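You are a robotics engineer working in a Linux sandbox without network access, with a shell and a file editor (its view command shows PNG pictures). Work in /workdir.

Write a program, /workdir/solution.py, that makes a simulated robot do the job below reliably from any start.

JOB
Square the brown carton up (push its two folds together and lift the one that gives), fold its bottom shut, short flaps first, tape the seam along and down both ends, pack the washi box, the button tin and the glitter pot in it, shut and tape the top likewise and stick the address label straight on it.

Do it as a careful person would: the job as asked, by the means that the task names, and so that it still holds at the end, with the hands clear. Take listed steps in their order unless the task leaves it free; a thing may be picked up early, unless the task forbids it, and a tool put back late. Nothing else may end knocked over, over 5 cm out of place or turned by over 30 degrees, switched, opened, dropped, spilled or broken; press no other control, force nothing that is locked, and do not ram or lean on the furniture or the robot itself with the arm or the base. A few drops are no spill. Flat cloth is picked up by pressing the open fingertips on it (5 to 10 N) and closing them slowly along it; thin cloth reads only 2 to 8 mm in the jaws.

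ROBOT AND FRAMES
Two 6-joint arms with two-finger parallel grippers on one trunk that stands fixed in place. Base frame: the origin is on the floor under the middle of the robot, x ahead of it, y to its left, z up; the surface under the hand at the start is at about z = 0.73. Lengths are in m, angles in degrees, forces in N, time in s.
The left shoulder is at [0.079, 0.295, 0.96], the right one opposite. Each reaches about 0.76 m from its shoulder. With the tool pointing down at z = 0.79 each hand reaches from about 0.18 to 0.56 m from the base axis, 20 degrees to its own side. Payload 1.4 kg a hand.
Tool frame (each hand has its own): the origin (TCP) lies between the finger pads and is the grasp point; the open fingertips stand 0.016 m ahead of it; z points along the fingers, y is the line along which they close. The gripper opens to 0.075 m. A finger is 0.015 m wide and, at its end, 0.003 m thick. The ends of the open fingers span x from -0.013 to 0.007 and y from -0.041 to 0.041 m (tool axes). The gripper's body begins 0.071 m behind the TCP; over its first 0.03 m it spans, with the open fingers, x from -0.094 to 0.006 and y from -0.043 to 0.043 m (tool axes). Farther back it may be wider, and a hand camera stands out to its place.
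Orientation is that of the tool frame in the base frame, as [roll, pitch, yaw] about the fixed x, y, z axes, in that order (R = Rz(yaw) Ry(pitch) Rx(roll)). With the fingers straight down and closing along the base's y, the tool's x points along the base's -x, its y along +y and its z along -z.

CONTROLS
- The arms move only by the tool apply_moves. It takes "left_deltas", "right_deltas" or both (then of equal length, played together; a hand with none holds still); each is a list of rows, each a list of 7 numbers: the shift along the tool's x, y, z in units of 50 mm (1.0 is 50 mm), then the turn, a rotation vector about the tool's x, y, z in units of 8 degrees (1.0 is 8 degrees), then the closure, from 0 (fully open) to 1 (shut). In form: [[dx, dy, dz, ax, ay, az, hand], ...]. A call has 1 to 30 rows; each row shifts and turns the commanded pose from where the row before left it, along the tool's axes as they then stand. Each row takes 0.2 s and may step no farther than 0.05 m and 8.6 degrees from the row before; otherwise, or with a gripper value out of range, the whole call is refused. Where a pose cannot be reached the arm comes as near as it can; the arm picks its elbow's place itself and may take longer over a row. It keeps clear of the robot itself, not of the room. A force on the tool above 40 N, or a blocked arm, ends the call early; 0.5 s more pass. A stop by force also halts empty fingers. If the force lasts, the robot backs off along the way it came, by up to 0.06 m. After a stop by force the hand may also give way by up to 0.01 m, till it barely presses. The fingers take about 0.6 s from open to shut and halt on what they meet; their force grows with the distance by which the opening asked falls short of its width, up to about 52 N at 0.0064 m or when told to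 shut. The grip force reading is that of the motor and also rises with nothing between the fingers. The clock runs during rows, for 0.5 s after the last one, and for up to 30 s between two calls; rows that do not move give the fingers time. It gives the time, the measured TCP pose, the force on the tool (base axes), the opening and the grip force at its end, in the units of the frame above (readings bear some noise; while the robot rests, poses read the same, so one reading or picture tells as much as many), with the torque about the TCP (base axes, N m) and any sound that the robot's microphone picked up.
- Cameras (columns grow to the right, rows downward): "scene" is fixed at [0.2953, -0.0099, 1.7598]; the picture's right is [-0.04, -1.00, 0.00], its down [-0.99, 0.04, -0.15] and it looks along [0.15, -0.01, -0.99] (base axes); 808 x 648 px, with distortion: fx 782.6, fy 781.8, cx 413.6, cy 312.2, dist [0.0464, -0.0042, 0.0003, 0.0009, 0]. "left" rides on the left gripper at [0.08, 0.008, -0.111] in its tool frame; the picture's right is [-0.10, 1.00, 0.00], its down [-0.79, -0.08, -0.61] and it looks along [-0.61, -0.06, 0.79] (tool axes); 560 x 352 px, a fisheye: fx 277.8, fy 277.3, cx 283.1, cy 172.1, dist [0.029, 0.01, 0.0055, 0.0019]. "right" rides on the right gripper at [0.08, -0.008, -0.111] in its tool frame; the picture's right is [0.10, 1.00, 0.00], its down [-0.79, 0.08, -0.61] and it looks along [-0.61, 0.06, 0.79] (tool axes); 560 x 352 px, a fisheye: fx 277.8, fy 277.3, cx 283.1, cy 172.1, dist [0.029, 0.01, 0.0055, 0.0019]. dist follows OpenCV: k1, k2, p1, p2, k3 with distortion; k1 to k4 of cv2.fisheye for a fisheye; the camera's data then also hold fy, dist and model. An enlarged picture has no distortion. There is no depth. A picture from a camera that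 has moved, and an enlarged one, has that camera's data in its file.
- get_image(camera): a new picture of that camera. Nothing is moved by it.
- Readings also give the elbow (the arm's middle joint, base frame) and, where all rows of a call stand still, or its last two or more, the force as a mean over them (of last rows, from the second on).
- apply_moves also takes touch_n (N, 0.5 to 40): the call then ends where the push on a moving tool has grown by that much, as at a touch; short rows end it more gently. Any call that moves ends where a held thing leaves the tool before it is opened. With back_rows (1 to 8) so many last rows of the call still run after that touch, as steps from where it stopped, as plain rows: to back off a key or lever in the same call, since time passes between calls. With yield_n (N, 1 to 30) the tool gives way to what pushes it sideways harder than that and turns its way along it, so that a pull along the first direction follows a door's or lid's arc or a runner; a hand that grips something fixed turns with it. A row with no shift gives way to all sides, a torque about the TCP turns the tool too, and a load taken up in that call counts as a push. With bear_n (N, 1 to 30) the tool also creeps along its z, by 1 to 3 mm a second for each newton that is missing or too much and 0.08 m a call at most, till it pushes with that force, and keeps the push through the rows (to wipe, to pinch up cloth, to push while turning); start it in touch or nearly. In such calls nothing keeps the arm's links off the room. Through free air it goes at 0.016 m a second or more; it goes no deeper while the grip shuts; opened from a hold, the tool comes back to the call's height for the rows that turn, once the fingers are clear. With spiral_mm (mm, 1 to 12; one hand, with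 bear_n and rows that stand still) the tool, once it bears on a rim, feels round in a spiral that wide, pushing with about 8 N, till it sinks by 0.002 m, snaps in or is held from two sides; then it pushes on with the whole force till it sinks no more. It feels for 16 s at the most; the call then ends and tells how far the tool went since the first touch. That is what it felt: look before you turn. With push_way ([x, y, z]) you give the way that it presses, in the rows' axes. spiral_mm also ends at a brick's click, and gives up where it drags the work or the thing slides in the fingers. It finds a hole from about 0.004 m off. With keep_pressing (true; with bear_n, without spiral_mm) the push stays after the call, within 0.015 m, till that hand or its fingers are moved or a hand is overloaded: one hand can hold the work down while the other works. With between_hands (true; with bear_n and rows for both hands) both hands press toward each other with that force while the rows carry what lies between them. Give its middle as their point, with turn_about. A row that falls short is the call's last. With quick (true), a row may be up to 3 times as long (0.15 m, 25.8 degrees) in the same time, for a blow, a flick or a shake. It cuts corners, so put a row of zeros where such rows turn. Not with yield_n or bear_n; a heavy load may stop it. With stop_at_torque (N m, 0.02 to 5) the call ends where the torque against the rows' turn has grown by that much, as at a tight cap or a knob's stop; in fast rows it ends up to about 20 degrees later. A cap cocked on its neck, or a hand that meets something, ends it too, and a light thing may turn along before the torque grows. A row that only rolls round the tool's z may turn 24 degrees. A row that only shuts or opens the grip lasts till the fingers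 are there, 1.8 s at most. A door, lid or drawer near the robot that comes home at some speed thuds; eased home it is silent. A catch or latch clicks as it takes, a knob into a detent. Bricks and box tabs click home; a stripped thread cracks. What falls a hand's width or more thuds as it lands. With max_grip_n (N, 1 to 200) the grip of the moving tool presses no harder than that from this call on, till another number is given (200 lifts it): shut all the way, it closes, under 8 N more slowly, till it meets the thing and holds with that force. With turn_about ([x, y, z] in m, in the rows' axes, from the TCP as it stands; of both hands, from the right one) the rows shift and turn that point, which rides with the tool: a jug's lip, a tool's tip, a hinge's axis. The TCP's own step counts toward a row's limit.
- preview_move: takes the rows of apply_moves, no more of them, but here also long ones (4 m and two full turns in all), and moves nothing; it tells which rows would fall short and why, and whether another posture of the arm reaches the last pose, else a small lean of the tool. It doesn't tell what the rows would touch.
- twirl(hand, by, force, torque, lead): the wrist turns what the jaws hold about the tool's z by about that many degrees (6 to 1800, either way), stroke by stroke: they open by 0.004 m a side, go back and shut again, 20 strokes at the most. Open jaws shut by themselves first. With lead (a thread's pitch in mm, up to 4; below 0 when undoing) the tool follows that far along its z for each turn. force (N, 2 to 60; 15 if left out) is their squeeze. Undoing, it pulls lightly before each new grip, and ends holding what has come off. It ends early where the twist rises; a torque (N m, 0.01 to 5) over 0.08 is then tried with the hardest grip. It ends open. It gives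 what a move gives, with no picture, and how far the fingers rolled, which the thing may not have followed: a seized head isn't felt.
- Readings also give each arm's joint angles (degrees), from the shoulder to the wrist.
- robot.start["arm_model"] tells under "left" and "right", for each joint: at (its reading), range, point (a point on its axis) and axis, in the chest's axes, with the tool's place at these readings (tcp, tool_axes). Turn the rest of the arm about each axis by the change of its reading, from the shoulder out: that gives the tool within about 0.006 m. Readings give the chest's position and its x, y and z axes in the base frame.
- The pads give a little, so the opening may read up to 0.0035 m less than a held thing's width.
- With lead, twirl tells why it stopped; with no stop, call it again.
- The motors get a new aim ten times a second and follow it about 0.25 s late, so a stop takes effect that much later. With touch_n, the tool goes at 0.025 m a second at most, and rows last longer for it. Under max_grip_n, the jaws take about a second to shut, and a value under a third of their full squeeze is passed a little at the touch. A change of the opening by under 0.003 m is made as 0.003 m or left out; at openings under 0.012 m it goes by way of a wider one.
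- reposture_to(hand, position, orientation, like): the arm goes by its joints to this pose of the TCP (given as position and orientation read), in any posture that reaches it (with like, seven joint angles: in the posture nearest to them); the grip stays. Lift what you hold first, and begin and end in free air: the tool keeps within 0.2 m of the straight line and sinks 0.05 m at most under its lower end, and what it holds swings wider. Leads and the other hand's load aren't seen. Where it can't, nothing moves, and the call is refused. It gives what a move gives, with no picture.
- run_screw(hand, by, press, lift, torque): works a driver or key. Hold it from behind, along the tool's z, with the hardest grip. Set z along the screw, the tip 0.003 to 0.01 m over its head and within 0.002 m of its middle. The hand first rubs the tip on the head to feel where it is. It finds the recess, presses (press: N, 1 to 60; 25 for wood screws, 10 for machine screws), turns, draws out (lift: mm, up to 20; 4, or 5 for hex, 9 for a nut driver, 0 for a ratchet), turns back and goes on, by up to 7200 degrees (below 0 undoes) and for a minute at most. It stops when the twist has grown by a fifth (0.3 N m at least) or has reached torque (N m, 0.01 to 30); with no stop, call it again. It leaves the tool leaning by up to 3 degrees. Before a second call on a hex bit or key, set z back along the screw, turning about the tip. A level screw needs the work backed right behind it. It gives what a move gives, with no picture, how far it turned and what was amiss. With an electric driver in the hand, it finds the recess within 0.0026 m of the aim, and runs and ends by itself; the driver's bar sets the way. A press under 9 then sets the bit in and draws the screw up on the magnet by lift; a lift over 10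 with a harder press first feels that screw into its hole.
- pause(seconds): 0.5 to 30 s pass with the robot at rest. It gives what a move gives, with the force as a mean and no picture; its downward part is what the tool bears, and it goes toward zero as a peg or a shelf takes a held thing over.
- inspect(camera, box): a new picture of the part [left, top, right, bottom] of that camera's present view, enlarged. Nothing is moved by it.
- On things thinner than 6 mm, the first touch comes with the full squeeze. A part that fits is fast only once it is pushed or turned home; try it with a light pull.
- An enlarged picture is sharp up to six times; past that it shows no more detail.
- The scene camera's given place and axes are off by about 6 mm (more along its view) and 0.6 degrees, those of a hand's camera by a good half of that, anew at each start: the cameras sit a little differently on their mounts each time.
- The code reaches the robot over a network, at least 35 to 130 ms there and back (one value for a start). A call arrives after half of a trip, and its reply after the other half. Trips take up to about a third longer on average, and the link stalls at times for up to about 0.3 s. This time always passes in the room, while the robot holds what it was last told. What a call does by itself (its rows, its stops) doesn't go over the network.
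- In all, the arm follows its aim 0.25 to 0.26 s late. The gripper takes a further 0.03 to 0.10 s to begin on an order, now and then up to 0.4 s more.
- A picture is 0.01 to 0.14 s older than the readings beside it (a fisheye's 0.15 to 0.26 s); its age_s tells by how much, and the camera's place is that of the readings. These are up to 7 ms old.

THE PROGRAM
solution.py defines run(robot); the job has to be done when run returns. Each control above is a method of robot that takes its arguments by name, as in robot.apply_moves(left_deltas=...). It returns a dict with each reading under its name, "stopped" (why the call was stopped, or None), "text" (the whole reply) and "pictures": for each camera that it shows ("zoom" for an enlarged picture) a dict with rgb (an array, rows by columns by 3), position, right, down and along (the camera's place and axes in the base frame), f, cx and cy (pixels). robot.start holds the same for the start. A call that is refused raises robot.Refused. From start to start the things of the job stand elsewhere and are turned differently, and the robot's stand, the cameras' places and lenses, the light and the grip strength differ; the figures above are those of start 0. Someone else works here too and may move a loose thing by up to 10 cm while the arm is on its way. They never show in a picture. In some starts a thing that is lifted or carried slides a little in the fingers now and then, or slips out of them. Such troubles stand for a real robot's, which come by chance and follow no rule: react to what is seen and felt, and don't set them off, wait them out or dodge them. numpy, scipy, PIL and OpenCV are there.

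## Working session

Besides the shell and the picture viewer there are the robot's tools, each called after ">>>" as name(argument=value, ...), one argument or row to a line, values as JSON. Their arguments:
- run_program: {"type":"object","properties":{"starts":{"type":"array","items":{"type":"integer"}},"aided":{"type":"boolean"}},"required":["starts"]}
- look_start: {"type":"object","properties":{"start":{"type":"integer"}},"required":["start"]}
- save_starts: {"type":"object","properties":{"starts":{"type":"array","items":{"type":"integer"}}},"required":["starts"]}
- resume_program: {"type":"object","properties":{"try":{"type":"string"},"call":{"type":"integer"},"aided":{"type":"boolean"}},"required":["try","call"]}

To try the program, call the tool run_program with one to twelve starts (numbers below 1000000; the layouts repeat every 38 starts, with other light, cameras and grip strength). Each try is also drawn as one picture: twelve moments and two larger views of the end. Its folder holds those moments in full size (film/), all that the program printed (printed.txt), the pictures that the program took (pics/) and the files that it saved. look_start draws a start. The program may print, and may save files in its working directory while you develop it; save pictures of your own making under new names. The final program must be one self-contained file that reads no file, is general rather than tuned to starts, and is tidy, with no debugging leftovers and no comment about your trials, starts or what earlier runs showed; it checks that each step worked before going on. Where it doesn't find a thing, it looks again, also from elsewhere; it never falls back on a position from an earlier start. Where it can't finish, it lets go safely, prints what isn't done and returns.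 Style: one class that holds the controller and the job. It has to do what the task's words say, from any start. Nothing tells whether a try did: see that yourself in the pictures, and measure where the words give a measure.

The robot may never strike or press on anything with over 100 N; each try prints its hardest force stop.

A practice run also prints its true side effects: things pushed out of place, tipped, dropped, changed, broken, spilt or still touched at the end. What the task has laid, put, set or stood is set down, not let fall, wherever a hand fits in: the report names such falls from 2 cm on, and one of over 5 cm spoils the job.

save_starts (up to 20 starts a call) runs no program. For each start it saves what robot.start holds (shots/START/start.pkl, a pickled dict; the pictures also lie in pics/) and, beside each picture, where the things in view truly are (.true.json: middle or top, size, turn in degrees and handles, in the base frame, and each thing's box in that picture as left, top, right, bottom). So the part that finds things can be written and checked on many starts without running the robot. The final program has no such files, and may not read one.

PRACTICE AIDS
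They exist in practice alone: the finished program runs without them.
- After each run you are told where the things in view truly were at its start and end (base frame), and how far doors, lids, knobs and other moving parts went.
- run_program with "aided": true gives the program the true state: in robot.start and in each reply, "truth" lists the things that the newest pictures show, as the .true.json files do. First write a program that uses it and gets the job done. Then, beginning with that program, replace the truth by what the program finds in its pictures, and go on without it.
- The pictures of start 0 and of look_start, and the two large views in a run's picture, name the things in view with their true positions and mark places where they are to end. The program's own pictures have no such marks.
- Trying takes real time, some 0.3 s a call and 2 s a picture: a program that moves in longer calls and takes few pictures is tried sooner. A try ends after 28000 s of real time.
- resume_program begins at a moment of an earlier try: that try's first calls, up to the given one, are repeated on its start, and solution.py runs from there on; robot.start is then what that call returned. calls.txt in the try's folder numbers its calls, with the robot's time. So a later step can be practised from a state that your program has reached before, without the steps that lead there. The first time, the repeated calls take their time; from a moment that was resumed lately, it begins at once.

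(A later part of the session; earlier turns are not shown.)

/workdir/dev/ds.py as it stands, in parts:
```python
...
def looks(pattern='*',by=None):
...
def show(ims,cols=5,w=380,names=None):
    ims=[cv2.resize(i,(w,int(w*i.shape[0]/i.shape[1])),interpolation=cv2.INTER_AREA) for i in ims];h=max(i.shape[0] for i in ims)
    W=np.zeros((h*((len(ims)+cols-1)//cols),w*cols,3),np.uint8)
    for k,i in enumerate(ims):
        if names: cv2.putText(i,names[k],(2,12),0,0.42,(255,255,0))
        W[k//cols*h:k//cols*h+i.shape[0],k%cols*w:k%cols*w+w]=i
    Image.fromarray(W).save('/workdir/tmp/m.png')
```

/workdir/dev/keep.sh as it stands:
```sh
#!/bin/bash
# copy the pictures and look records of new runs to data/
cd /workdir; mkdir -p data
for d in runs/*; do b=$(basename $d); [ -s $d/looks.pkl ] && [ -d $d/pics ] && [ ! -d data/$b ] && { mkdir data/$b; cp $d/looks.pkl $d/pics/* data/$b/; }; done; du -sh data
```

>>> run_program(
  starts=[5,13,22,0,12,18],
  aided=true,
)

```text
start 5: the program ran to its end; ended at 459 s after 224 calls; force stops 0; side effects: none; picture: runs/077_start5/film.png
truly, at the start (base frame, m): brown carton middle [0.417, -0.164, 0.732], turned -106.0 degrees; washi box middle [0.311, 0.07, 0.75], turned -56.0 degrees; brown carton inside top [0.377, -0.153, 0.813], turned -106.0 degrees; button tin middle [0.353, 0.157, 0.752], turned -43.0 degrees; glitter pot middle [0.406, 0.084, 0.761], turned -53.0 degrees; address label middle [0.473, 0.19, 0.811], turned -53.0 degrees; brown carton left bottom flap middle [0.343, -0.112, 0.738], turned to 0.0 degrees (shut 90.0, open 0.0); brown carton front bottom flap middle [0.332, -0.14, 0.732], turned to 0.0 degrees (shut 90.0, open 0.0); brown carton left wall middle [0.425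, -0.135, 0.738], turned to 2.0 degrees (shut 90.0, open 0.0); card mat middle [0.416, 0.147, 0.733], turned -53.0 degrees; brown carton left top flap middle [0.507, -0.158, 0.738], turned to 0.0 degrees (shut 90.0, open 0.0); brown carton back bottom flap middle [0.288, -0.294, 0.741], turned to 0.0 degrees (shut 90.0, open 0.0); brown carton back wall middle [0.374, -0.318, 0.741], turned to 178.0 degrees (shut 90.0, open 0.0); brown carton front top flap middle [0.503, -0.188, 0.732], turned to 0.0 degrees (shut 90.0, open 0.0); label feeder middle [0.494, 0.206, 0.773], turned -53.0 degrees; brown carton back top flap middle [0.459, -0.342, 0.741], turned to 0.0 degrees (shut 90.0, open 0.0)
truly, at the end (base frame, m): brown carton middle [0.44, -0.097, 0.859], turned 161.0 degrees; washi box middle [0.311, 0.07, 0.75], turned -56.0 degrees; brown carton inside top [0.413, -0.174, 0.901], turned 161.0 degrees; button tin middle [0.353, 0.157, 0.752], turned -43.0 degrees; glitter pot middle [0.406, 0.084, 0.761], turned -53.0 degrees; address label middle [0.473, 0.19, 0.811], turned -53.0 degrees; label feeder middle [0.494, 0.206, 0.773], turned -53.0 degrees; card mat middle [0.416, 0.147, 0.733], turned -53.0 degrees
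truly, parts that move: brown carton left bottom flap turns from 90 (shut) to 0 (open) degrees: 0 at the start, 0 to 120.5 on the way, 89.7 at the end; brown carton front bottom flap turns from 90 (shut) to 0 (open) degrees: 0 at the start, -1.5 to 90.3 on the way, 88.1 at the end; brown carton left wall turns from 90 (shut) to 0 (open) degrees: 2 at the start, 2 to 135 on the way, 88.9 at the end; brown carton left top flap turns from 90 (shut) to 0 (open) degrees: 0 at the start, 0 to 0 on the way, 0 at the end; brown carton back bottom flap turns from 90 (shut) to 0 (open) degrees: 0 at the start, -18.7 to 90.3 on the way, 89.6 at the end; brown carton back wall turns from 90 (shut) to 0 (open) degrees: 178 at the start, 45 to 178 on the way, 91.1 at the end; brown carton front top flap turns from 90 (shut) to 0 (open) degrees: 0 at the start, -4.3 to 2.3 on the way, 0.4 at the end; brown carton back top flap turns from 90 (shut) to 0 (open) degrees: 0 at the start, 0 to 9.7 on the way, 0.4 at the end
Stopped because the carton could not be brought into place. Not done: close bottom, pack goods, close top, stick label, put gun back

start 13: the program ran to its end; ended at 442 s after 215 calls; force stops 1, the hardest at 49 N; side effects: none; picture: runs/077_start13/film.png
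truly, at the start (base frame, m): brown carton middle [0.43, -0.195, 0.732], turned -97.0 degrees; washi box middle [0.442, 0.074, 0.75], turned -70.0 degrees; brown carton inside top [0.388, -0.189, 0.813], turned -97.0 degrees; button tin middle [0.503, 0.149, 0.752], turned -57.0 degrees; glitter pot middle [0.538, 0.066, 0.761], turned -67.0 degrees; address label middle [0.628, 0.153, 0.811], turned -67.0 degrees; brown carton left bottom flap middle [0.349, -0.154, 0.738], turned to 0.0 degrees (shut 90.0, open 0.0); brown carton front bottom flap middle [0.342, -0.184, 0.732], turned to 0.0 degrees (shut 90.0, open 0.0); brown carton left wall middle [0.434, -0.165, 0.738], turned to 2.0 degrees (shut 90.0, open 0.0); brown carton back bottom flap middle [0.322, -0.342, 0.741], turned to 0.0 degrees (shut 90.0, open 0.0); brown carton left top flap middle [0.518, -0.175, 0.738], turned to 0.0 degrees (shut 90.0, open 0.0); card mat middle [0.562, 0.125, 0.733], turned -67.0 degrees; brown carton front top flap middle [0.518, -0.206, 0.732], turned to 0.0 degrees (shut 90.0, open 0.0); brown carton back wall middle [0.41, -0.353, 0.741], turned to 178.0 degrees (shut 90.0, open 0.0); brown carton right bottom flap middle [0.322, -0.373, 0.735], turned to -0.0 degrees (shut 90.0, open 0.0); brown carton right wall middle [0.407, -0.383, 0.735], turned to 2.0 degrees (shut 90.0, open 0.0)
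truly, at the end (base frame, m): brown carton middle [0.494, -0.102, 0.859], turned 161.0 degrees; washi box middle [0.442, 0.074, 0.75], turned -70.0 degrees; brown carton inside top [0.468, -0.179, 0.901], turned 161.0 degrees; button tin middle [0.503, 0.149, 0.752], turned -57.0 degrees; glitter pot middle [0.538, 0.066, 0.761], turned -67.0 degrees; address label middle [0.628, 0.153, 0.811], turned -67.0 degrees; card mat middle [0.562, 0.125, 0.733], turned -67.0 degrees
truly, parts that move: brown carton left bottom flap turns from 90 (shut) to 0 (open) degrees: 0 at the start, 0 to 103.3 on the way, 87.4 at the end; brown carton front bottom flap turns from 90 (shut) to 0 (open) degrees: 0 at the start, -5.1 to 90.3 on the way, 51.4 at the end; brown carton left wall turns from 90 (shut) to 0 (open) degrees: 2 at the start, 2 to 134.4 on the way, 89.7 at the end; brown carton back bottom flap turns from 90 (shut) to 0 (open) degrees: 0 at the start, -19.7 to 90.3 on the way, 51.3 at the end; brown carton left top flap turns from 90 (shut) to 0 (open) degrees: 0 at the start, 0 to 0 on the way, 0 at the end; brown carton front top flap turns from 90 (shut) to 0 (open) degrees: 0 at the start, -2.7 to 1.4 on the way, 0 at the end; brown carton back wall turns from 90 (shut) to 0 (open) degrees: 178 at the start, 45.6 to 178 on the way, 90.3 at the end; brown carton right bottom flap turns from 90 (shut) to 0 (open) degrees: -0 at the start, -0 to 117.1 on the way, 87.4 at the end
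Stopped because the carton could not be brought into place. Not done: close bottom, pack goods, close top, stick label, put gun back

start 22: the program crashed; ended at 202 s after 106 calls; force stops 0; side effects: none; picture: runs/077_start22/film.png
truly, at the start (base frame, m): brown carton middle [0.484, -0.094, 0.732], turned -91.0 degrees; washi box middle [0.57, 0.227, 0.75], turned -108.0 degrees; brown carton inside top [0.442, -0.094, 0.813], turned -91.0 degrees; button tin middle [0.664, 0.248, 0.752], turned -95.0 degrees; glitter pot middle [0.641, 0.162, 0.761], turned -105.0 degrees; address label middle [0.765, 0.175, 0.811], turned -105.0 degrees; brown carton left bottom flap middle [0.4, -0.063, 0.738], turned to 0.0 degrees (shut 90.0, open 0.0); brown carton front bottom flap middle [0.395, -0.093, 0.732], turned to 0.0 degrees (shut 90.0, open 0.0); brown carton back bottom flap middle [0.393, -0.253, 0.741], turned to 0.0 degrees (shut 90.0, open 0.0); brown carton left wall middle [0.485, -0.064, 0.738], turned to 2.0 degrees (shut 90.0, open 0.0); brown carton back wall middle [0.482, -0.254, 0.741], turned to 178.0 degrees (shut 90.0, open 0.0); brown carton left top flap middle [0.57, -0.065, 0.738], turned to 0.0 degrees (shut 90.0, open 0.0); brown carton front top flap middle [0.573, -0.095, 0.732], turned to 0.0 degrees (shut 90.0, open 0.0); brown carton back top flap middle [0.571, -0.255, 0.741], turned to 0.0 degrees (shut 90.0, open 0.0)
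truly, at the end (base frame, m): brown carton middle [0.454, -0.224, 0.859], turned -4.0 degrees; washi box middle [0.57, 0.227, 0.75], turned -108.0 degrees; brown carton inside top [0.46, -0.143, 0.901], turned -4.0 degrees; button tin middle [0.664, 0.248, 0.752], turned -95.0 degrees; glitter pot middle [0.641, 0.162, 0.761], turned -105.0 degrees; address label middle [0.765, 0.175, 0.811], turned -105.0 degrees; brown carton left bottom flap middle [0.373, -0.14, 0.944], turned to -1.4 degrees (shut 90.0, open 0.0); brown carton front bottom flap middle [0.454, -0.224, 0.948], turned to 1.3 degrees (shut 90.0, open 0.0); brown carton back bottom flap middle [0.515, -0.072, 0.948], turned to -1.4 degrees (shut 90.0, open 0.0); brown carton left wall middle [0.373, -0.14, 0.859], turned to 71.6 degrees (shut 90.0, open 0.0); brown carton right bottom flap middle [0.596, -0.157, 0.944], turned to 0.0 degrees (shut 90.0, open 0.0); brown carton back wall middle [0.515, -0.073, 0.859], turned to 108.4 degrees (shut 90.0, open 0.0); brown carton left top flap middle [0.373, -0.14, 0.774], turned to 0.0 degrees (shut 90.0, open 0.0); brown carton right wall middle [0.596, -0.157, 0.859], turned to 71.6 degrees (shut 90.0, open 0.0); brown carton back top flap middle [0.515, -0.074, 0.77], turned to 1.3 degrees (shut 90.0, open 0.0); brown carton right top flap middle [0.597, -0.157, 0.774], turned to -1.1 degrees (shut 90.0, open 0.0)
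truly, parts that move: brown carton left bottom flap turns from 90 (shut) to 0 (open) degrees: 0 at the start, -1.6 to 0 on the way, -1.4 at the end; brown carton front bottom flap turns from 90 (shut) to 0 (open) degrees: 0 at the start, -1.5 to 1.4 on the way, 1.3 at the end; brown carton back bottom flap turns from 90 (shut) to 0 (open) degrees: 0 at the start, -19.3 to 9.2 on the way, -1.4 at the end; brown carton left wall turns from 90 (shut) to 0 (open) degrees: 2 at the start, 2 to 135 on the way, 71.6 at the end; brown carton back wall turns from 90 (shut) to 0 (open) degrees: 178 at the start, 45 to 178 on the way, 108.4 at the end; brown carton left top flap turns from 90 (shut) to 0 (open) degrees: 0 at the start, 0 to 0 on the way, 0 at the end; brown carton front top flap turns from 90 (shut) to 0 (open) degrees: 0 at the start, 0 to 1.7 on the way, 0.7 at the end; brown carton back top flap turns from 90 (shut) to 0 (open) degrees: 0 at the start, -0.1 to 5.9 on the way, 1.3 at the end
her arm); the commanded pose is now the measured one

During handling of the above exception, another exception occurred:

Traceback (most recent call last):
  File "solution.py", line 1051, in work
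    steps[0]()
    ~~~~~~~~^^
  File "solution.py", line 1027, in close_bottom
    self.fold()
    ~~~~~~~~~^^
  File "solution.py", line 1018, in fold
    self.insist(fold_short_flaps, lambda: self.find_carton()[:2].min() > 45)
    ~~~~~~~~~~~^^^^^^^^^^^^^^^^^^^^^^^^^^^^^^^^^^^^^^^^^^^^^^^^^^^^^^^^^^^^^
  File "solution.py", line 986, in insist
    self.recover()
    ~~~~~~~~~~~~^^
  File "solution.py", line 977, in recover
    self.shift(left=0.1 * Z, right=0.1 * Z)
    ~~~~~~~~~~^^^^^^^^^^^^^^^^^^^^^^^^^^^^^
  File "solution.py", line 333, in shift
    self.move(step, **{hand: (self.goal[hand][0] + by, self.goal[hand][1]) for hand, by in shifts.items()})
    ~~~~~~~~~^^^^^^^^^^^^^^^^^^^^^^^^^^^^^^^^^^^^^^^^^^^^^^^^^^^^^^^^^^^^^^^^^^^^^^^^^^^^^^^^^^^^^^^^^^^^^^
  File "solution.py", line 315, in move
    self.play({hand: way[1:] for hand, way in poses.items()})
    ~~~~~~~~~^^^^^^^^^^^^^^^^^^^^^^^^^^^^^^^^^^^^^^^^^^^^^^^^
  File "solution.py", line 291, in play
    raise InterruptedError(self.now['stopped'] or 'a pose was out of reach')
InterruptedError: a pose was out of reach

During handling of the above exception, another exception occurred:

Traceback (most recent call last):
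  File "solution.py", line 1223, in run
    b=Dev(robot);b.work()
                 ~~~~~~^^
  File "solution.py", line 1055, in work
    self.recover()
    ~~~~~~~~~~~~^^
  File "solution.py", line 977, in recover
    self.shift(left=0.1 * Z, right=0.1 * Z)
    ~~~~~~~~~~^^^^^^^^^^^^^^^^^^^^^^^^^^^^^
  File "solution.py", line 333, in shift
    self.move(step, **{hand: (self.goal[hand][0] + by, self.goal[hand][1]) for hand, by in shifts.items()})
    ~~~~~~~~~^^^^^^^^^^^^^^^^^^^^^^^^^^^^^^^^^^^^^^^^^^^^^^^^^^^^^^^^^^^^^^^^^^^^^^^^^^^^^^^^^^^^^^^^^^^^^^
  File "solution.py", line 315, in move
    self.play({hand: way[1:] for hand, way in poses.items()})
    ~~~~~~~~~^^^^^^^^^^^^^^^^^^^^^^^^^^^^^^^^^^^^^^^^^^^^^^^^
  File "solution.py", line 291, in play
    raise InterruptedError(self.now['stopped'] or 'a pose was out of reach')
InterruptedError: a pose was out of reach

start 0: the program ran to its end; ended at 457 s after 228 calls; force stops 0; side effects: none; picture: runs/077_start0/film.png
truly, at the start (base frame, m): brown carton middle [0.472, -0.069, 0.732], turned -83.0 degrees; washi box middle [0.386, 0.161, 0.75], turned -55.0 degrees; brown carton inside top [0.43, -0.075, 0.813], turned -83.0 degrees; button tin middle [0.426, 0.249, 0.752], turned -42.0 degrees; glitter pot middle [0.481, 0.178, 0.761], turned -52.0 degrees; address label middle [0.546, 0.285, 0.811], turned -52.0 degrees; brown carton left bottom flap middle [0.384, -0.05, 0.738], turned to 0.0 degrees (shut 90.0, open 0.0); brown carton front bottom flap middle [0.384, -0.081, 0.732], turned to 0.0 degrees (shut 90.0, open 0.0); brown carton left wall middle [0.468, -0.04, 0.738], turned to 2.0 degrees (shut 90.0, open 0.0); card mat middle [0.489, 0.241, 0.733], turned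 -52.0 degrees; brown carton back bottom flap middle [0.404, -0.239, 0.741], turned to 0.0 degrees (shut 90.0, open 0.0); brown carton back wall middle [0.492, -0.228, 0.741], turned to 178.0 degrees (shut 90.0, open 0.0); label feeder middle [0.566, 0.301, 0.773], turned -52.0 degrees; brown carton left top flap middle [0.553, -0.029, 0.738], turned to 0.0 degrees (shut 90.0, open 0.0); brown carton front top flap middle [0.56, -0.058, 0.732], turned to 0.0 degrees (shut 90.0, open 0.0); brown carton back top flap middle [0.581, -0.217, 0.741], turned to 0.0 degrees (shut 90.0, open 0.0)
truly, at the end (base frame, m): brown carton middle [0.485, -0.069, 0.859], turned 164.0 degrees; washi box middle [0.386, 0.161, 0.75], turned -55.0 degrees; brown carton inside top [0.462, -0.147, 0.901], turned 164.0 degrees; button tin middle [0.426, 0.249, 0.752], turned -42.0 degrees; glitter pot middle [0.481, 0.178, 0.761], turned -52.0 degrees; address label middle [0.546, 0.285, 0.811], turned -52.0 degrees; card mat middle [0.489, 0.241, 0.733], turned -52.0 degrees; label feeder middle [0.566, 0.301, 0.773], turned -52.0 degrees
truly, parts that move: brown carton left bottom flap turns from 90 (shut) to 0 (open) degrees: 0 at the start, 0 to 111.8 on the way, 90 at the end; brown carton front bottom flap turns from 90 (shut) to 0 (open) degrees: 0 at the start, -1.4 to 90.3 on the way, 90.3 at the end; brown carton left wall turns from 90 (shut) to 0 (open) degrees: 2 at the start, 2 to 135 on the way, 88.8 at the end; brown carton back bottom flap turns from 90 (shut) to 0 (open) degrees: 0 at the start, -20.6 to 90.3 on the way, 90.3 at the end; brown carton back wall turns from 90 (shut) to 0 (open) degrees: 178 at the start, 45 to 178 on the way, 91.2 at the end; brown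 carton left top flap turns from 90 (shut) to 0 (open) degrees: 0 at the start, 0 to 0 on the way, -0 at the end; brown carton front top flap turns from 90 (shut) to 0 (open) degrees: 0 at the start, -8 to 2.9 on the way, 0.1 at the end; brown carton back top flap turns from 90 (shut) to 0 (open) degrees: 0 at the start, -0.3 to 11.4 on the way, 0.5 at the end
Stopped because the carton could not be brought into place. Not done: close bottom, pack goods, close top, stick label, put gun back

start 12: the program crashed; ended at 108 s after 73 calls; force stops 3, the hardest at 44 N; side effects: none; picture: runs/077_start12/film.png
truly, at the start (base frame, m): washi box middle [0.477, 0.251, 0.75], turned -173.0 degrees; brown carton inside top [0.391, -0.195, 0.813], turned -90.0 degrees; button tin middle [0.536, 0.175, 0.752], turned -160.0 degrees; glitter pot middle [0.447, 0.16, 0.761], turned -170.0 degrees; address label middle [0.511, 0.052, 0.811], turned -170.0 degrees; brown carton left bottom flap middle [0.349, -0.165, 0.738], turned to 0.0 degrees (shut 90.0, open 0.0); brown carton front bottom flap middle [0.345, -0.195, 0.732], turned to 0.0 degrees (shut 90.0, open 0.0); brown carton left wall middle [0.434, -0.165, 0.738], turned to 2.0 degrees (shut 90.0, open 0.0); label feeder middle [0.515, 0.027, 0.773], turned -170.0 degrees; brown carton back bottom flap middle [0.345, -0.355, 0.741], turned to 0.0 degrees (shut 90.0, open 0.0); brown carton left top flap middle [0.519, -0.165, 0.738], turned to 0.0 degrees (shut 90.0, open 0.0); card mat middle [0.499, 0.123, 0.733], turned -170.0 degrees; brown carton front top flap middle [0.522, -0.195, 0.732], turned to 0.0 degrees (shut 90.0, open 0.0); brown carton back wall middle [0.434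, -0.355, 0.741], turned to 178.0 degrees (shut 90.0, open 0.0); brown carton right bottom flap middle [0.349, -0.385, 0.735], turned to -0.0 degrees (shut 90.0, open 0.0); brown carton right wall middle [0.434, -0.385, 0.735], turned to 2.0 degrees (shut 90.0, open 0.0)
truly, at the end (base frame, m): washi box middle [0.472, 0.218, 0.75], turned -167.0 degrees; brown carton inside top [0.392, -0.196, 0.813], turned -90.0 degrees; button tin middle [0.54, 0.149, 0.752], turned -154.0 degrees; glitter pot middle [0.453, 0.124, 0.761], turned -164.0 degrees; address label middle [0.53, 0.021, 0.811], turned -161.0 degrees
truly, parts that move: brown carton left bottom flap turns from 90 (shut) to 0 (open) degrees: 0 at the start, 0 to 0 on the way, 0 at the end; brown carton front bottom flap turns from 90 (shut) to 0 (open) degrees: 0 at the start, 0 to 0 on the way, 0 at the end; brown carton left wall turns from 90 (shut) to 0 (open) degrees: 2 at the start, 2 to 2 on the way, 2 at the end; brown carton back bottom flap turns from 90 (shut) to 0 (open) degrees: 0 at the start, 0 to 0 on the way, 0 at the end; brown carton left top flap turns from 90 (shut) to 0 (open) degrees: 0 at the start, 0 to 0 on the way, 0 at the end; brown carton front top flap turns from 90 (shut) to 0 (open) degrees: 0 at the start, 0 to 0 on the way, 0 at the end; brown carton back wall turns from 90 (shut) to 0 (open) degrees: 178 at the start, 178 to 178 on the way, 178 at the end; brown carton right bottom flap turns from 90 (shut) to 0 (open) degrees: -0 at the start, -0 to -0 on the way, -0 at the end
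Stopped because <lambda> did not work. Not done: open carton, close bottom, pack goods, close top, stick label, put gun back
Traceback (most recent call last):
  File "solution.py", line 1051, in work
    steps[0]()
    ~~~~~~~~^^
  File "solution.py", line 1010, in open_carton
    self.insist(lambda: self.square_up(*self.tube[:2]), lambda: self.find_tube() > 70)
    ~~~~~~~~~~~^^^^^^^^^^^^^^^^^^^^^^^^^^^^^^^^^^^^^^^^^^^^^^^^^^^^^^^^^^^^^^^^^^^^^^^
  File "solution.py", line 989, in insist
    raise RuntimeError(f'{step.__name__.replace("_", " ")} did not work')
RuntimeError: <lambda> did not work

During handling of the above exception, another exception occurred:

Traceback (most recent call last):
  File "solution.py", line 1223, in run
    b=Dev(robot);b.work()
                 ~~~~~~^^
  File "solution.py", line 1055, in work
    self.recover()
    ~~~~~~~~~~~~^^
  File "solution.py", line 977, in recover
    self.shift(left=0.1 * Z, right=0.1 * Z)
    ~~~~~~~~~~^^^^^^^^^^^^^^^^^^^^^^^^^^^^^
  File "solution.py", line 333, in shift
    self.move(step, **{hand: (self.goal[hand][0] + by, self.goal[hand][1]) for hand, by in shifts.items()})
    ~~~~~~~~~^^^^^^^^^^^^^^^^^^^^^^^^^^^^^^^^^^^^^^^^^^^^^^^^^^^^^^^^^^^^^^^^^^^^^^^^^^^^^^^^^^^^^^^^^^^^^^
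  File "solution.py", line 315, in move
    self.play({hand: way[1:] for hand, way in poses.items()})
    ~~~~~~~~~^^^^^^^^^^^^^^^^^^^^^^^^^^^^^^^^^^^^^^^^^^^^^^^^
  File "solution.py", line 291, in play
    raise InterruptedError(self.now['stopped'] or 'a pose was out of reach')
InterruptedError: a pose was out of reach

start 18: the program ran to its end; ended at 124 s after 81 calls; force stops 3, the hardest at 43 N; side effects: none; picture: runs/077_start18/film.png
truly, at the start (base frame, m): brown carton middle [0.516, -0.13, 0.732], turned -99.0 degrees; washi box middle [0.482, 0.313, 0.75], turned -162.0 degrees; brown carton inside top [0.475, -0.123, 0.813], turned -99.0 degrees; button tin middle [0.554, 0.25, 0.752], turned -149.0 degrees; glitter pot middle [0.47, 0.218, 0.761], turned -159.0 degrees; address label middle [0.553, 0.124, 0.811], turned -159.0 degrees; card mat middle [0.528, 0.192, 0.733], turned -159.0 degrees; label feeder middle [0.562, 0.1, 0.773], turned -159.0 degrees; brown carton left bottom flap middle [0.437, -0.086, 0.738], turned to 0.0 degrees (shut 90.0, open 0.0); brown carton front bottom flap middle [0.429, -0.115, 0.732], turned to 0.0 degrees (shut 90.0, open 0.0); brown carton back bottom flap middle [0.403, -0.273, 0.741], turned to 0.0 degrees (shut 90.0, open 0.0); brown carton left wall middle [0.521, -0.1, 0.738], turned to 2.0 degrees (shut 90.0, open 0.0); brown carton back wall middle [0.491, -0.288, 0.741], turned to 178.0 degrees (shut 90.0, open 0.0); brown carton left top flap middle [0.605, -0.114, 0.738], turned to 0.0 degrees (shut 90.0, open 0.0); brown carton front top flap middle [0.604, -0.144, 0.732], turned to 0.0 degrees (shut 90.0, open 0.0)
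truly, at the end (base frame, m): brown carton middle [0.474, -0.175, 0.732], turned -91.0 degrees; washi box middle [0.483, 0.307, 0.75], turned -161.0 degrees; brown carton inside top [0.431, -0.174, 0.813], turned -91.0 degrees; button tin middle [0.557, 0.245, 0.752], turned -148.0 degrees; glitter pot middle [0.474, 0.211, 0.761], turned -158.0 degrees; address label middle [0.562, 0.116, 0.811], turned -154.0 degrees; card mat middle [0.532, 0.187, 0.733], turned -158.0 degrees
truly, parts that move: brown carton left bottom flap turns from 90 (shut) to 0 (open) degrees: 0 at the start, 0 to 0 on the way, 0 at the end; brown carton front bottom flap turns from 90 (shut) to 0 (open) degrees: 0 at the start, 0 to 0.1 on the way, 0.1 at the end; brown carton back bottom flap turns from 90 (shut) to 0 (open) degrees: 0 at the start, 0 to 0 on the way, 0 at the end; brown carton left wall turns from 90 (shut) to 0 (open) degrees: 2 at the start, 2 to 2 on the way, 2 at the end; brown carton back wall turns from 90 (shut) to 0 (open) degrees: 178 at the start, 178 to 178 on the way, 178 at the end; brown carton left top flap turns from 90 (shut) to 0 (open) degrees: 0 at the start, 0 to 0 on the way, 0 at the end; brown carton front top flap turns from 90 (shut) to 0 (open) degrees: 0 at the start, 0 to 0 on the way, 0 at the end; brown carton back top flap turns from 90 (shut) to 0 (open) degrees: 0 at the start, 0 to 0 on the way, 0 at the end
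Stopped because <lambda> did not work. Not done: open carton, close bottom, pack goods, close top, stick label, put gun back
```

```bash
cd /workdir; dev/keep.sh; for s in 5 13 22 0; do echo == $s; dev/sm 077_start$s | cut -c1-150; done
```

```text
111M	data
== 5
 gun [[0.305, -0.573, 0.759]] 12.0 0
 gun [[0.305, -0.573, 0.759]] 12.0 0
 tube (([0.417, -0.164, 0.73 ]), -16.0, 2.0) 0
 tube (([0.392, -0.166, 0.73 ]), 7.0, 2.0) 0
 tube (([0.389, -0.153, 0.73 ]), 9.0, 92.8) 0
 rim [0.397 -0.174 0.907] 2.5 [0. 0.3 -0.3 -0.9]
 rim [0.399 -0.173 0.907] 7.0 [70.8 73.1 -1.1 -5.4]
106 205 fold_long:mo l [262 -121 981] e [-3 -2 -1] [0 1 1] F [-1 0 2] o 0 m 48 the right forearm leant on something, up to 9 N:
106 205 fold_long:mo r [429 -118 899] e [7 2 12] [2 -2 0] F [-1 0 8] o 0 m 31 the right forearm leant on something, up to 9 N:
107 208 fold_long:mo l [336 -116 946] e [-5 -7 7] [-2 1 0] F [-6 5 4] o 0 m 50 the right forearm leant on something, up to 8 N:
108 210 fold_long:mo r [443 -156 1030] e [6 1 3] [1 0 -1] F [-4 1 0] o 0 m 12 the right forearm leant on something, up to 6 N:
 rim [0.401 -0.182 0.911] 0.7 [87.6 87.6 52.8 52.6]
 rim [0.402 -0.173 0.911] 16.4 [87.3 87.3 52.5 52.5]
 gun [[0.302, -0.648, 0.759]] 26.0 0
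 roller true [-3 -172 -66] read [1 -161 -62] phi -17 side 0.5 M [0.01, 0.02, 0.07]
 rim [0.397 -0.163 0.911] 14.5 [89.7 89.9 88.2 89.7]
 not standing []
 not standing []
 not standing []
 not standing []
 not standing []
 not standing []
 not standing []
 not standing []
== 13
 gun [[0.339, -0.542, 0.759]] -11.0 0
 gun [[0.339, -0.542, 0.759]] -11.0 0
 tube (([0.43 , -0.195, 0.73 ]), -7.0, 2.0) 0
 47 66 slide_fla:sh l [428 -148 750] e [-5 -33 14] [-5 1 0] F [-5 6 1] o 0 m 40 stopped in row 3 (right hand): the force on the tool passed its limit 
 47 66 slide_fla:sh r [399 -373 738] e [-68 -24 6] [-3 9 0] F [3 -1 9] o 0 m 71 stopped in row 3 (right hand): the force on the tool passed its limit 
 tube (([0.451, -0.186, 0.73 ]), -8.0, 2.0) 0
 tube (([0.455, -0.173, 0.73 ]), -7.0, 91.8) 0
 rim [0.435 -0.136 0.907] -7.1 [0. 0.1 0. 0.5]
 rim [0.44 -0.135 0.907] -2.3 [60.4 68.4 -1.2 -1.7]
 rim [0.448 -0.141 0.911] -4.8 [88.3 88.3 52.6 52.4]
 rim [0.459 -0.171 0.911] 15.5 [87.3 87.3 51.9 52. ]
 gun [[0.328, -0.657, 0.759]] 22.0 0
143 287 tape_half:sh r [377 -639 912] e [11 3 0] [0 -3 0] F [0 0 -1] o 0 m 20 stopped in row 4 (right hand): the held thing left the tool; the command
 rim [0.462 -0.175 0.911] 15.5 [87.3 87.4 52.7 52.2]
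 not standing []
 not standing []
 not standing []
 not standing []
 not standing []
 not standing []
 not standing []
 not standing []
== 22
 gun [[0.456, -0.456, 0.759]] -20.0 0
 gun [[0.456, -0.456, 0.759]] -20.0 0
 tube (([0.484, -0.094, 0.73 ]), -1.0, 2.0) 0
 tube (([0.474, -0.154, 0.73 ]), 0.0, 2.0) 0
 tube (([0.475, -0.15 , 0.73 ]), 1.0, 92.9) 0
 rim [0.456 -0.142 0.907] -1.0 [0. 0. 0.9 1. ]
 rim [0.439 -0.134 0.907] 86.0 [-1.2 0. 1.4 1.4]
104 200 spread_lo:th l [392 -194 966] e [-13 -12 -51] [-1 1 -4] F [4 -7 3] o 0 m 3 stopped in row 2 (left hand): the arm was blocked (hand on the othe
104 200 spread_lo:th r [442 -48 991] e [30 34 -26] [10 -3 6] F [4 2 8] o 0 m 5 stopped in row 2 (left hand): the arm was blocked (hand on the other ar
105 201 recover:sh l [389 -198 1053] e [-3 -4 -12] [-1 0 -1] F [-6 6 -4] o 0 m 6 left hand out of reach, approached as far as the arm can:row 4 (row 4
105 201 recover:sh r [446 -47 1086] e [3 1 -4] [-1 -1 0] F [-6 -2 -4] o 0 m 3 left hand out of reach, approached as far as the arm can:row 4 (row 4: t
106 202 recover:sh l [389 -194 1056] e [0 3 -98] [9 9 0] F [3 -7 2] o 0 m 7 left hand out of reach, approached as far as the arm can:row 1 (row 1: the
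106 202 recover:sh r [447 -50 1107] e [1 -3 -79] [-11 10 -1] F [0 0 -2] o 0 m 8 left hand out of reach, approached as far as the arm can:row 1 (row 1:
== 0
 gun [[0.402, -0.499, 0.759]] -7.0 0
 gun [[0.402, -0.499, 0.759]] -7.0 0
 tube (([0.472, -0.069, 0.73 ]), 7.0, 2.0) 0
 tube (([0.474, -0.156, 0.73 ]), -1.0, 2.0) 0
 tube (([0.48 , -0.159, 0.73 ]), 0.0, 93.4) 0
 rim [0.46 -0.143 0.907] -1.9 [0. -0. 0.1 1.2]
 rim [0.464 -0.144 0.907] 3.8 [65.3 69.2 -1.4 -3.6]
 rim [0.458 -0.147 0.911] -1.4 [87.4 87.5 52.6 52.3]
 rim [0.47 -0.15 0.911] 15.5 [87.3 87.3 52.2 52.1]
 gun [[0.381, -0.65, 0.759]] 24.0 0
 roller true [1 -159 -60] read [1 -162 -62] phi -21 side 1.5 M [-0.03, 0.02, 0.05]
 rim [0.468 -0.144 0.911] 13.2 [90. 90. 90.3 90.3]
 not standing []
 not standing []
 not standing []
 not standing []
 not standing []
 not standing []
 not standing []
 not standing []
```

```bash
cd /workdir && sed 's/\[ */[/g; s/  */ /g' runs/077_start22/log.txt | awk '$1>=88 && $1<=102 || $1=="wall"' | tail -42 | cut -c1-150; sed 's/\[ */[/g; s/  */ /g' runs/077_start13/log.txt | awk '$1>=36 && $1<=49' | cut -c1-120
```

```text
 wall 95 B [0,0,0,0] T [0,0,0,0] [0.431,-0.137,0.813] -90.0 0
 wall 135 B [0,0,1,0] T [0,0,0,0] [0.431,-0.137,0.813] -90.0 0
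 wall 98 B [0,0,1,0] T [0,0,0,0] [0.433,-0.151,0.813] -89.0 0
 wall 93 B [0,0,1,0] T [0,0,0,0] [0.433,-0.151,0.813] -89.0 0
 wall 92 B [0,0,1,-19] T [0,0,0,0] [0.439,-0.15,0.817] -90.0 2
 wall 86 B [0,0,1,3] T [0,0,0,0] [0.447,-0.141,0.91] -90.0 83
 wall 86 B [0,0,1,9] T [0,0,0,0] [0.464,-0.141,0.903] -89.0 88
 wall 86 B [0,0,1,1] T [0,0,0,0] [0.46,-0.14,0.901] -89.0 90
 88 152 stand_up:sh r [533 -144 1007] e [5 6 0] [1 -1 0] F [2 1 -2] o 37 m 5 
 89 157 park:sw r [8 -592 1040] e [0 3 0] [1 1 1] F [0 -3 2] o 37 m 32 
 90 inspect scene [173, 164, 724, 632]
 91 162 spread_lo:sw l [407 -29 1024] e [4 2 -3] [0 -2 0] F [-6 3 -2] o 0 m 18 
 91 162 spread_lo:sw r [496 -229 1023] e [1 -6 -4] [-1 -1 0] F [-6 1 -3] o 0 m 29 
 92 164 spread_lo:th l [404 -110 965] e [-3 1 -2] [0 1 0] F [0 0 -1] o 0 m 22 
 92 164 spread_lo:th r [502 -113 968] e [-5 -1 1] [0 0 1] F [0 -1 3] o 0 m 48 
 wall 86 B [0,0,1,1] T [0,0,2,0] [0.46,-0.14,0.901] -89.0 90
 93 168 spread_lo:th l [411 -113 1018] e [4 -2 1] [0 -2 0] F [-6 4 -2] o 0 m 7 
 93 168 spread_lo:th r [509 -110 1016] e [2 2 -1] [0 -1 1] F [-2 -2 -2] o 0 m 37 
 wall 80 B [-2,0,-2,-1] T [0,0,1,0] [0.464,-0.087,0.901] -34.0 90
 94 170 fold_shor:sw l [456 23 999] e [-3 -2 -3] [0 2 0] F [7 -2 2] o 0 m 28 
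 94 170 fold_shor:sw r [456 -311 1001] e [2 -4 -1] [-1 0 -1] F [-6 3 -3] o 0 m 11 
 95 171 fold_shor:mo l [454 5 958] e [-5 1 2] [0 1 -1] F [-1 1 2] o 0 m 38 
 95 171 fold_shor:mo r [449 -286 954] e [-4 1 -2] [0 1 0] F [6 -1 1] o 0 m 24 
 wall 79 B [-2,0,-1,1] T [0,0,1,0] [0.457,-0.092,0.901] -31.0 90
 96 172 fold_shor:tr l [460 3 954] e [1 -1 -2] [0 0 0] F [4 -2 2] o 0 m 40 
 96 172 fold_shor:tr r [455 -288 956] e [2 -1 0] [0 -1 0] F [6 -1 2] o 0 m 26 
 97 177 fold_shor:th l [459 -75 861] e [1 1 -7] [1 0 1] F [6 -4 0] o 0 m 54 
 97 177 fold_shor:th r [457 -205 873] e [2 1 5] [1 -1 -1] F [0 0 2] o 0 m 52 
 wall 50 B [-1,0,1,1] T [0,0,1,1] [0.416,-0.12,0.901] 0.0 90
 98 pause 5
 99 185 fold_shor:th l [468 -77 1023] e [11 -5 3] [-1 -3 1] F [-6 5 -3] o 0 m 9 
 99 185 fold_shor:th r [463 -214 1020] e [8 -3 1] [-1 -3 -1] F [-5 0 -2] o 0 m 18 
 wall 63 B [-1,0,1,1] T [0,0,0,1] [0.439,-0.134,0.901] -4.0 90
100 189 park:sw l [278 284 1038] e [-2 -5 -2] [-1 1 0] F [0 0 3] o 0 m 25 
100 189 park:sw r [12 -595 1038] e [4 1 -2] [1 -1 0] F [-2 -2 2] o 0 m 32 
101 inspect scene [159, 172, 711, 641]
102 195 spread_lo:sw l [327 -177 1026] e [2 4 -1] [1 -1 0] F [-4 7 -2] o 0 m 12 
102 195 spread_lo:sw r [524 -107 1025] e [2 -8 -2] [-2 -1 1] F [-6 -4 -4] o 0 m 32 
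 wall 63 B [-1,0,1,1] T [0,-1,0,1] [0.439,-0.134,0.901] -4.0 90
 wall 69 B [-2,0,1,0] T [0,-1,0,6] [0.456,-0.131,0.901] -1.0 90
 wall 71 B [-2,0,1,-2] T [0,-1,0,5] [0.459,-0.132,0.904] -2.0 92
 wall 72 B [-1,0,1,-1] T [0,-1,1,1] [0.46,-0.143,0.901] -4.0 90
 36 56 slide_fla:mo l [406 -152 754] e [1 -1 2] [0 0 0] F [-1 0 2] o 0 m 30 
 36 56 slide_fla:mo r [379 -382 752] e [2 -2 0] [0 0 0] F [-1 0 2] o 0 m 50 
 37 56 plant:sh l [406 -153 750] e [1 -2 2] [0 0 0] F [-1 0 2] o 0 m 31 
 38 57 plant:sh l [406 -153 745] e [1 -2 1] [0 0 0] F [-2 2 2] o 0 m 31 
 39 58 plant:sh l [407 -154 744] e [2 -2 4] [0 0 0] F [-1 1 4] o 0 m 31 
 40 59 plant:sh l [406 -153 743] e [1 -2 7] [0 0 0] F [-2 4 10] o 0 m 31 
 41 60 plant:sh r [380 -381 748] e [3 -1 0] [-1 -1 0] F [1 -1 3] o 0 m 50 
 42 61 plant:sh r [380 -382 744] e [3 -2 0] [0 0 0] F [-1 -1 2] o 0 m 50 
 43 62 plant:sh r [380 -381 741] e [3 -1 1] [0 0 0] F [-1 -1 8] o 0 m 50 
 44 62 plant:sh r [380 -381 740] e [3 -1 4] [0 0 0] F [-3 -2 17] o 0 m 50 
 45 63 plant:sh r [380 -381 738] e [3 -1 6] [0 0 0] F [-6 -3 26] o 0 m 49 
 46 65 slide_fla:mo l [426 -147 747] e [-4 -15 11] [-4 1 0] F [-4 -2 11] o 0 m 31 
 46 65 slide_fla:mo r [393 -374 734] e [-37 -13 2] [-3 8 0] F [-14 -9 33] o 0 m 61 
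 47 66 slide_fla:sh l [428 -148 750] e [-5 -33 14] [-5 1 0] F [-5 6 1] o 0 m 40 stopped in row 3 (right hand): the force
 47 66 slide_fla:sh r [399 -373 738] e [-68 -24 6] [-3 9 0] F [3 -1 9] o 0 m 71 stopped in row 3 (right hand): the force
 48 68 recover:sh l [432 -153 846] e [4 -5 -4] [-1 0 0] F [0 1 -2] o 0 m 15 
 48 68 recover:sh r [400 -374 831] e [1 -1 -7] [0 0 0] F [0 0 -2] o 0 m 43 
 49 71 park:sw l [282 287 1045] e [2 -1 5] [0 0 1] F [1 -1 2] o 0 m 25 
 49 71 park:sw r [11 -600 1041] e [3 -4 1] [-1 1 1] F [0 -2 0] o 0 m 32 
```

View /workdir/runs/077_start22/film.png

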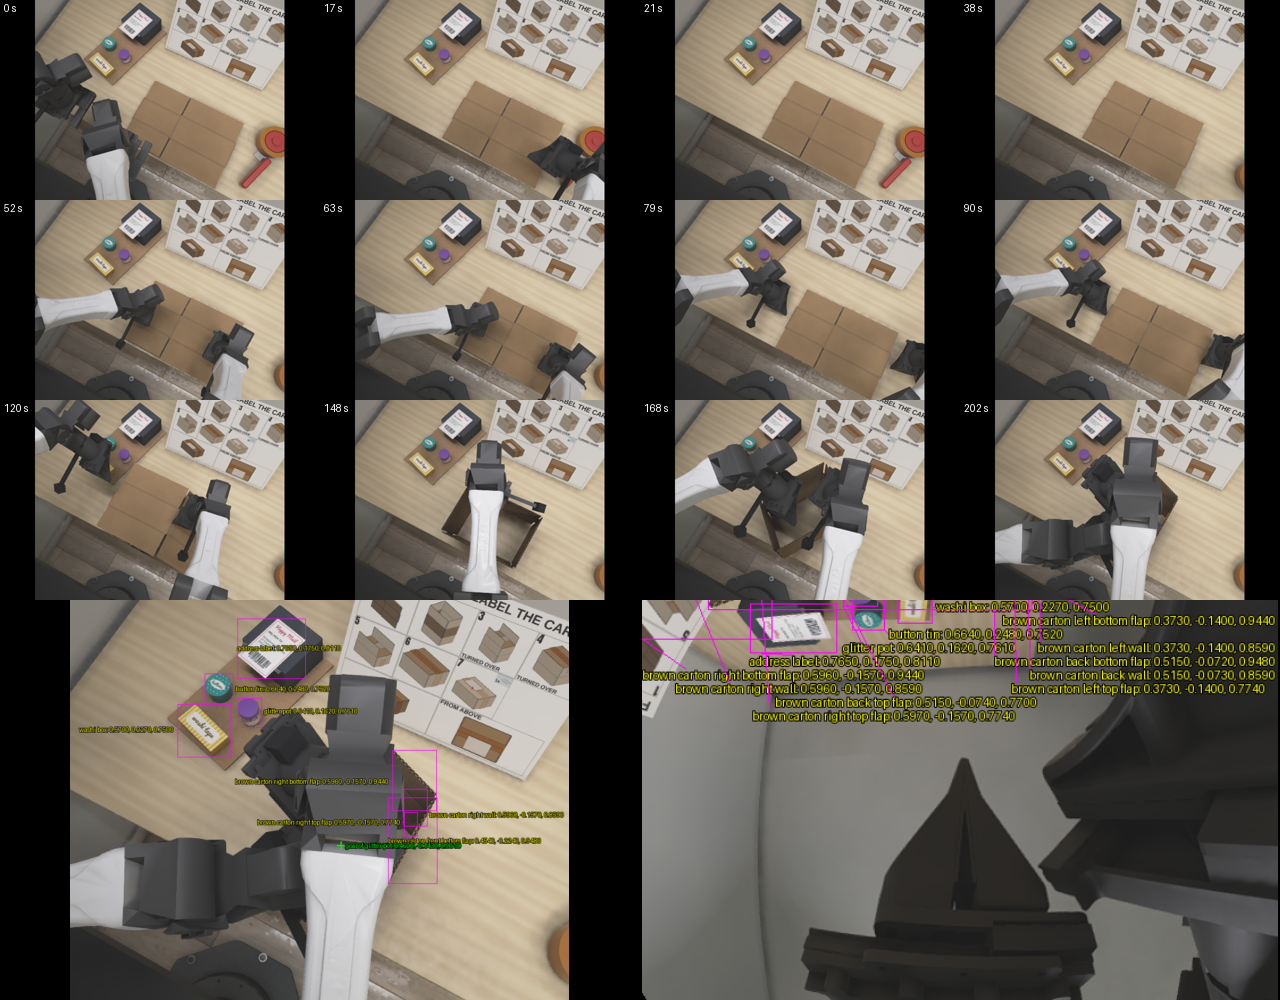

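```bash
cd /workdir && cat > tmp/a.py <<'E'
exec(open('/workdir/dev/ds.py').read())
for d in looks('077_start22','find_carton'):
    for n,t in d['T'].items():
        if 'carton' in n: print(n[13:],{k:v for k,v in t.items() if k in('centre','size','pivot','yaw','now','top')})
    break
E
python3 tmp/a.py; grep -l spread runs/0[4-7]*/log.txt | head -3; for s in 12 18; do sed 's/\[ */[/g; s/  */ /g' runs/077_start$s/log.txt | grep -E "tube|stopped|leant" | head -6 | cut -c1-170; done
```

```text
 {'centre': [0.378, -0.141, 0.859], 'size': [0.22, 0.096, 0.004], 'yaw': -89.0}
inside {'top': [0.46, -0.14, 0.901], 'size': [0.208, 0.148], 'yaw': -89.0}
left bottom flap {'centre': [0.459, -0.034, 0.944], 'pivot': [0.459, -0.034, 0.903], 'now': 0.0}
left wall {'centre': [0.459, -0.034, 0.859], 'pivot': [0.538, -0.041, 0.859], 'now': 85.7}
runs/054_start22/log.txt
runs/070_start22/log.txt
runs/076_start13/log.txt
 tube (array([0.434, -0.195, 0.73 ]), 0.0, 2.0) 0
 tube (array([0.435, -0.196, 0.73 ]), 0.0, 2.0) 0
 55 77 square_up:sh l [435 -83 771] e [0 -13 27] [-5 1 -1] F [-4 2 3] o 0 m 62 stopped in row 1 (left hand): the force on the tool passed its limit at 43 N (the readings 
 55 77 square_up:sh r [436 -484 748] e [1 -1 4] [0 0 0] F [1 0 -3] o 0 m 20 stopped in row 1 (left hand): the force on the tool passed its limit at 43 N (the readings are
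 tube (array([0.435, -0.196, 0.73 ]), 0.0, 2.0) 0
 62 89 square_up:sh l [433 -76 767] e [-2 -6 23] [-3 1 -1] F [-8 7 11] o 0 m 62 stopped in row 1 (left hand): the force on the tool passed its limit at 44 N (the readings
 tube (array([0.516, -0.13 , 0.73 ]), -9.0, 2.0) 0
 tube (array([0.474, -0.175, 0.73 ]), -1.0, 2.0) 0
 57 84 plant:sh l [483 -58 762] e [6 -9 34] [-2 -1 1] F [-7 4 11] o 0 m 55 stopped in row 1 (left hand): the force on the tool passed its limit at 41 N (the readings are 
 tube (array([0.474, -0.175, 0.73 ]), -1.0, 2.0) 0
 66 99 plant:sh l [478 -50 758] e [2 -1 22] [0 0 1] F [-8 5 14] o 0 m 56 stopped in row 1 (left hand): the force on the tool passed its limit at 40 N (the readings are fr
 tube (array([0.474, -0.175, 0.73 ]), -1.0, 2.0) 0
```

```bash
cd /workdir && cat > tmp/a.py <<'E'
exec(open('/workdir/dev/ds.py').read())
ims=[];N=[]
for r in('077_start5','077_start13','077_start0','077_start22'):
    L=list(looks(r,'find_carton find_tube'))
    L=[d for d in L if 'find_tube' in d['by'][:1]][-2:]+[d for d in L if 'find_carton' in d['by'][:1]]
    for k in(0,1,2,3,4,6):
        d=L[min(k,len(L)-1)];ims.append(d['camera']['rgb']);N.append(d['name'])
show(ims,6,320,N)
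E
python3 tmp/a.py
```

```text
(no output)
```

View /workdir/tmp/m.png

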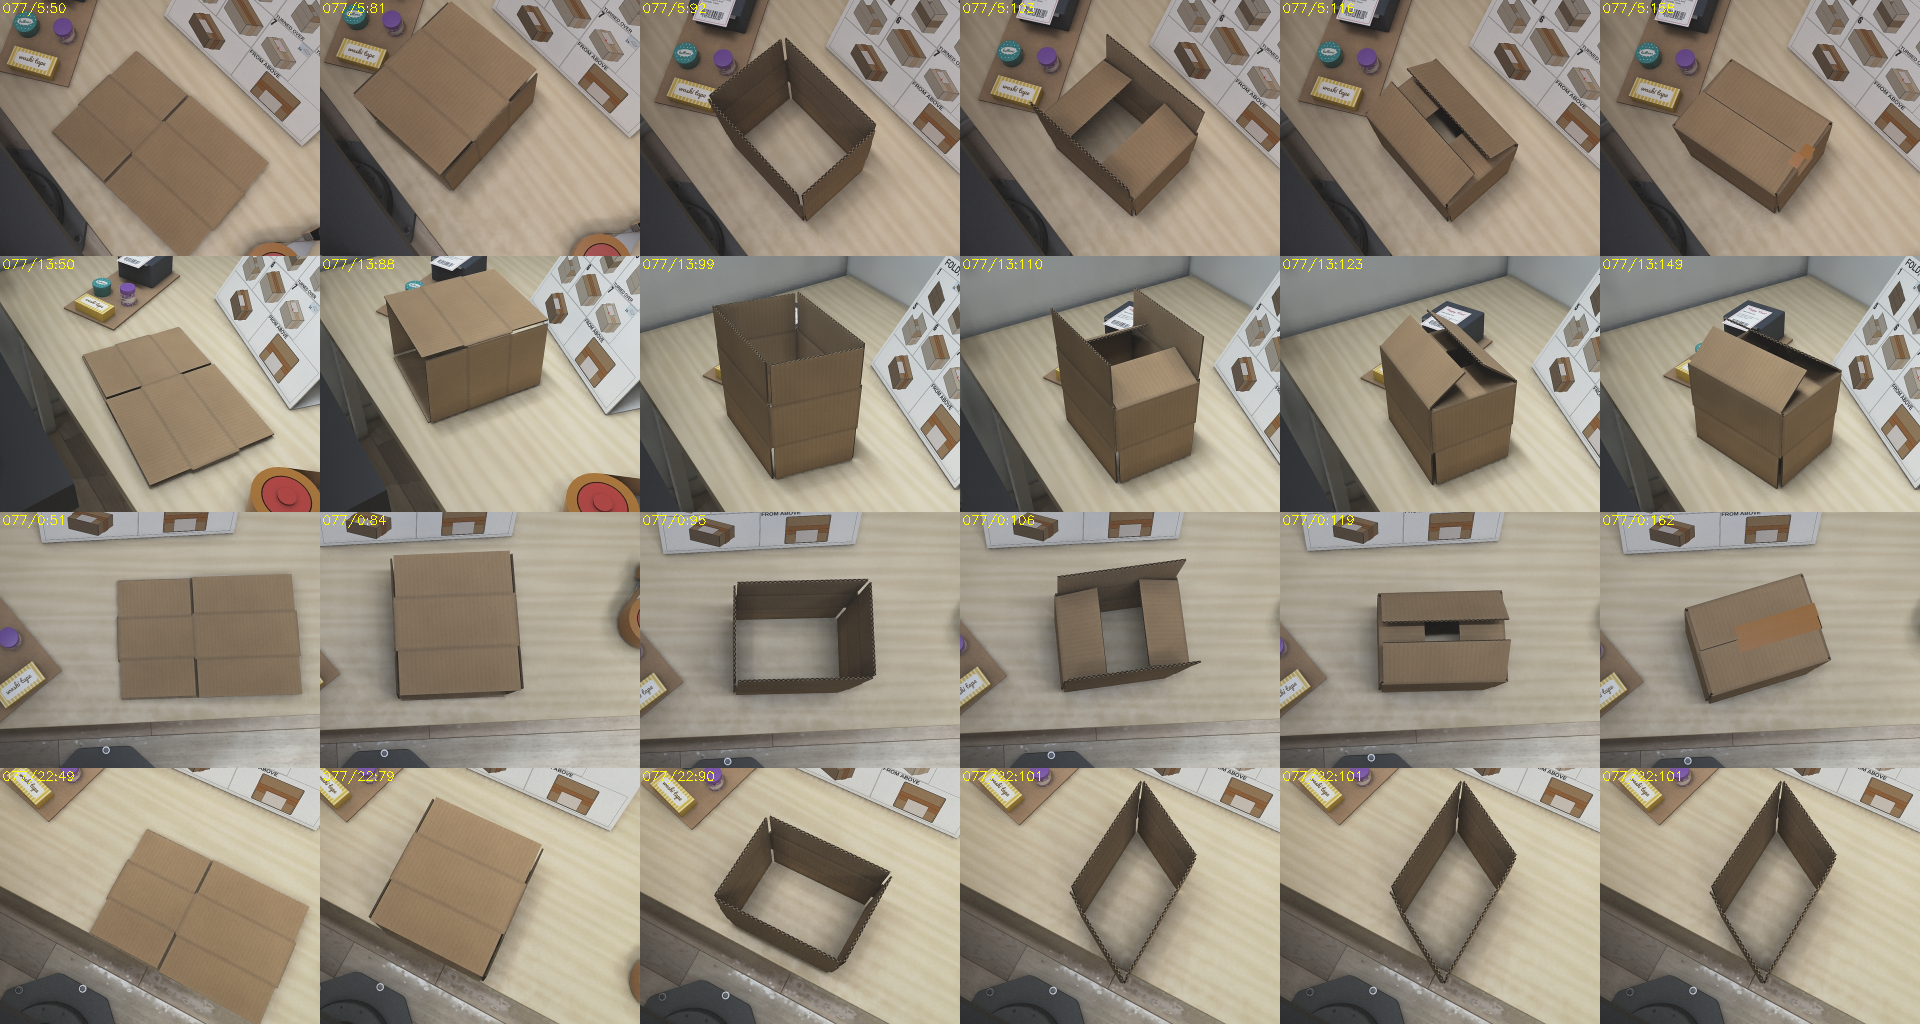

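```bash
cd /workdir && cat > tmp/a.py <<'E'
exec(open('/workdir/dev/ds.py').read())
ims=[];N=[]
for r in('077_start5','077_start13','077_start0','077_start22'):
    L=list(looks(r,'find_carton find_tube'))
    L=[d for d in L if 'find_tube' in d['by'][:1]][-2:]+[d for d in L if 'find_carton' in d['by'][:1]]
    for k in(0,3,6):
        d=L[min(k,len(L)-1)];t=d['camera']['tints'];t=cv2.resize(t,None,fx=.5,fy=.5,interpolation=cv2.INTER_AREA)
        for v in((t[...,0]+t[...,1])/0.4+0.25,t[...,2]/1.5+0.85):
            ims.append(cv2.applyColorMap(np.uint8(np.clip(v,0,1)*255),cv2.COLORMAP_TURBO)[...,::-1]);N.append(d['name'])
show(ims,6,300,N)
E
python3 tmp/a.py
```

```text
(no output)
```

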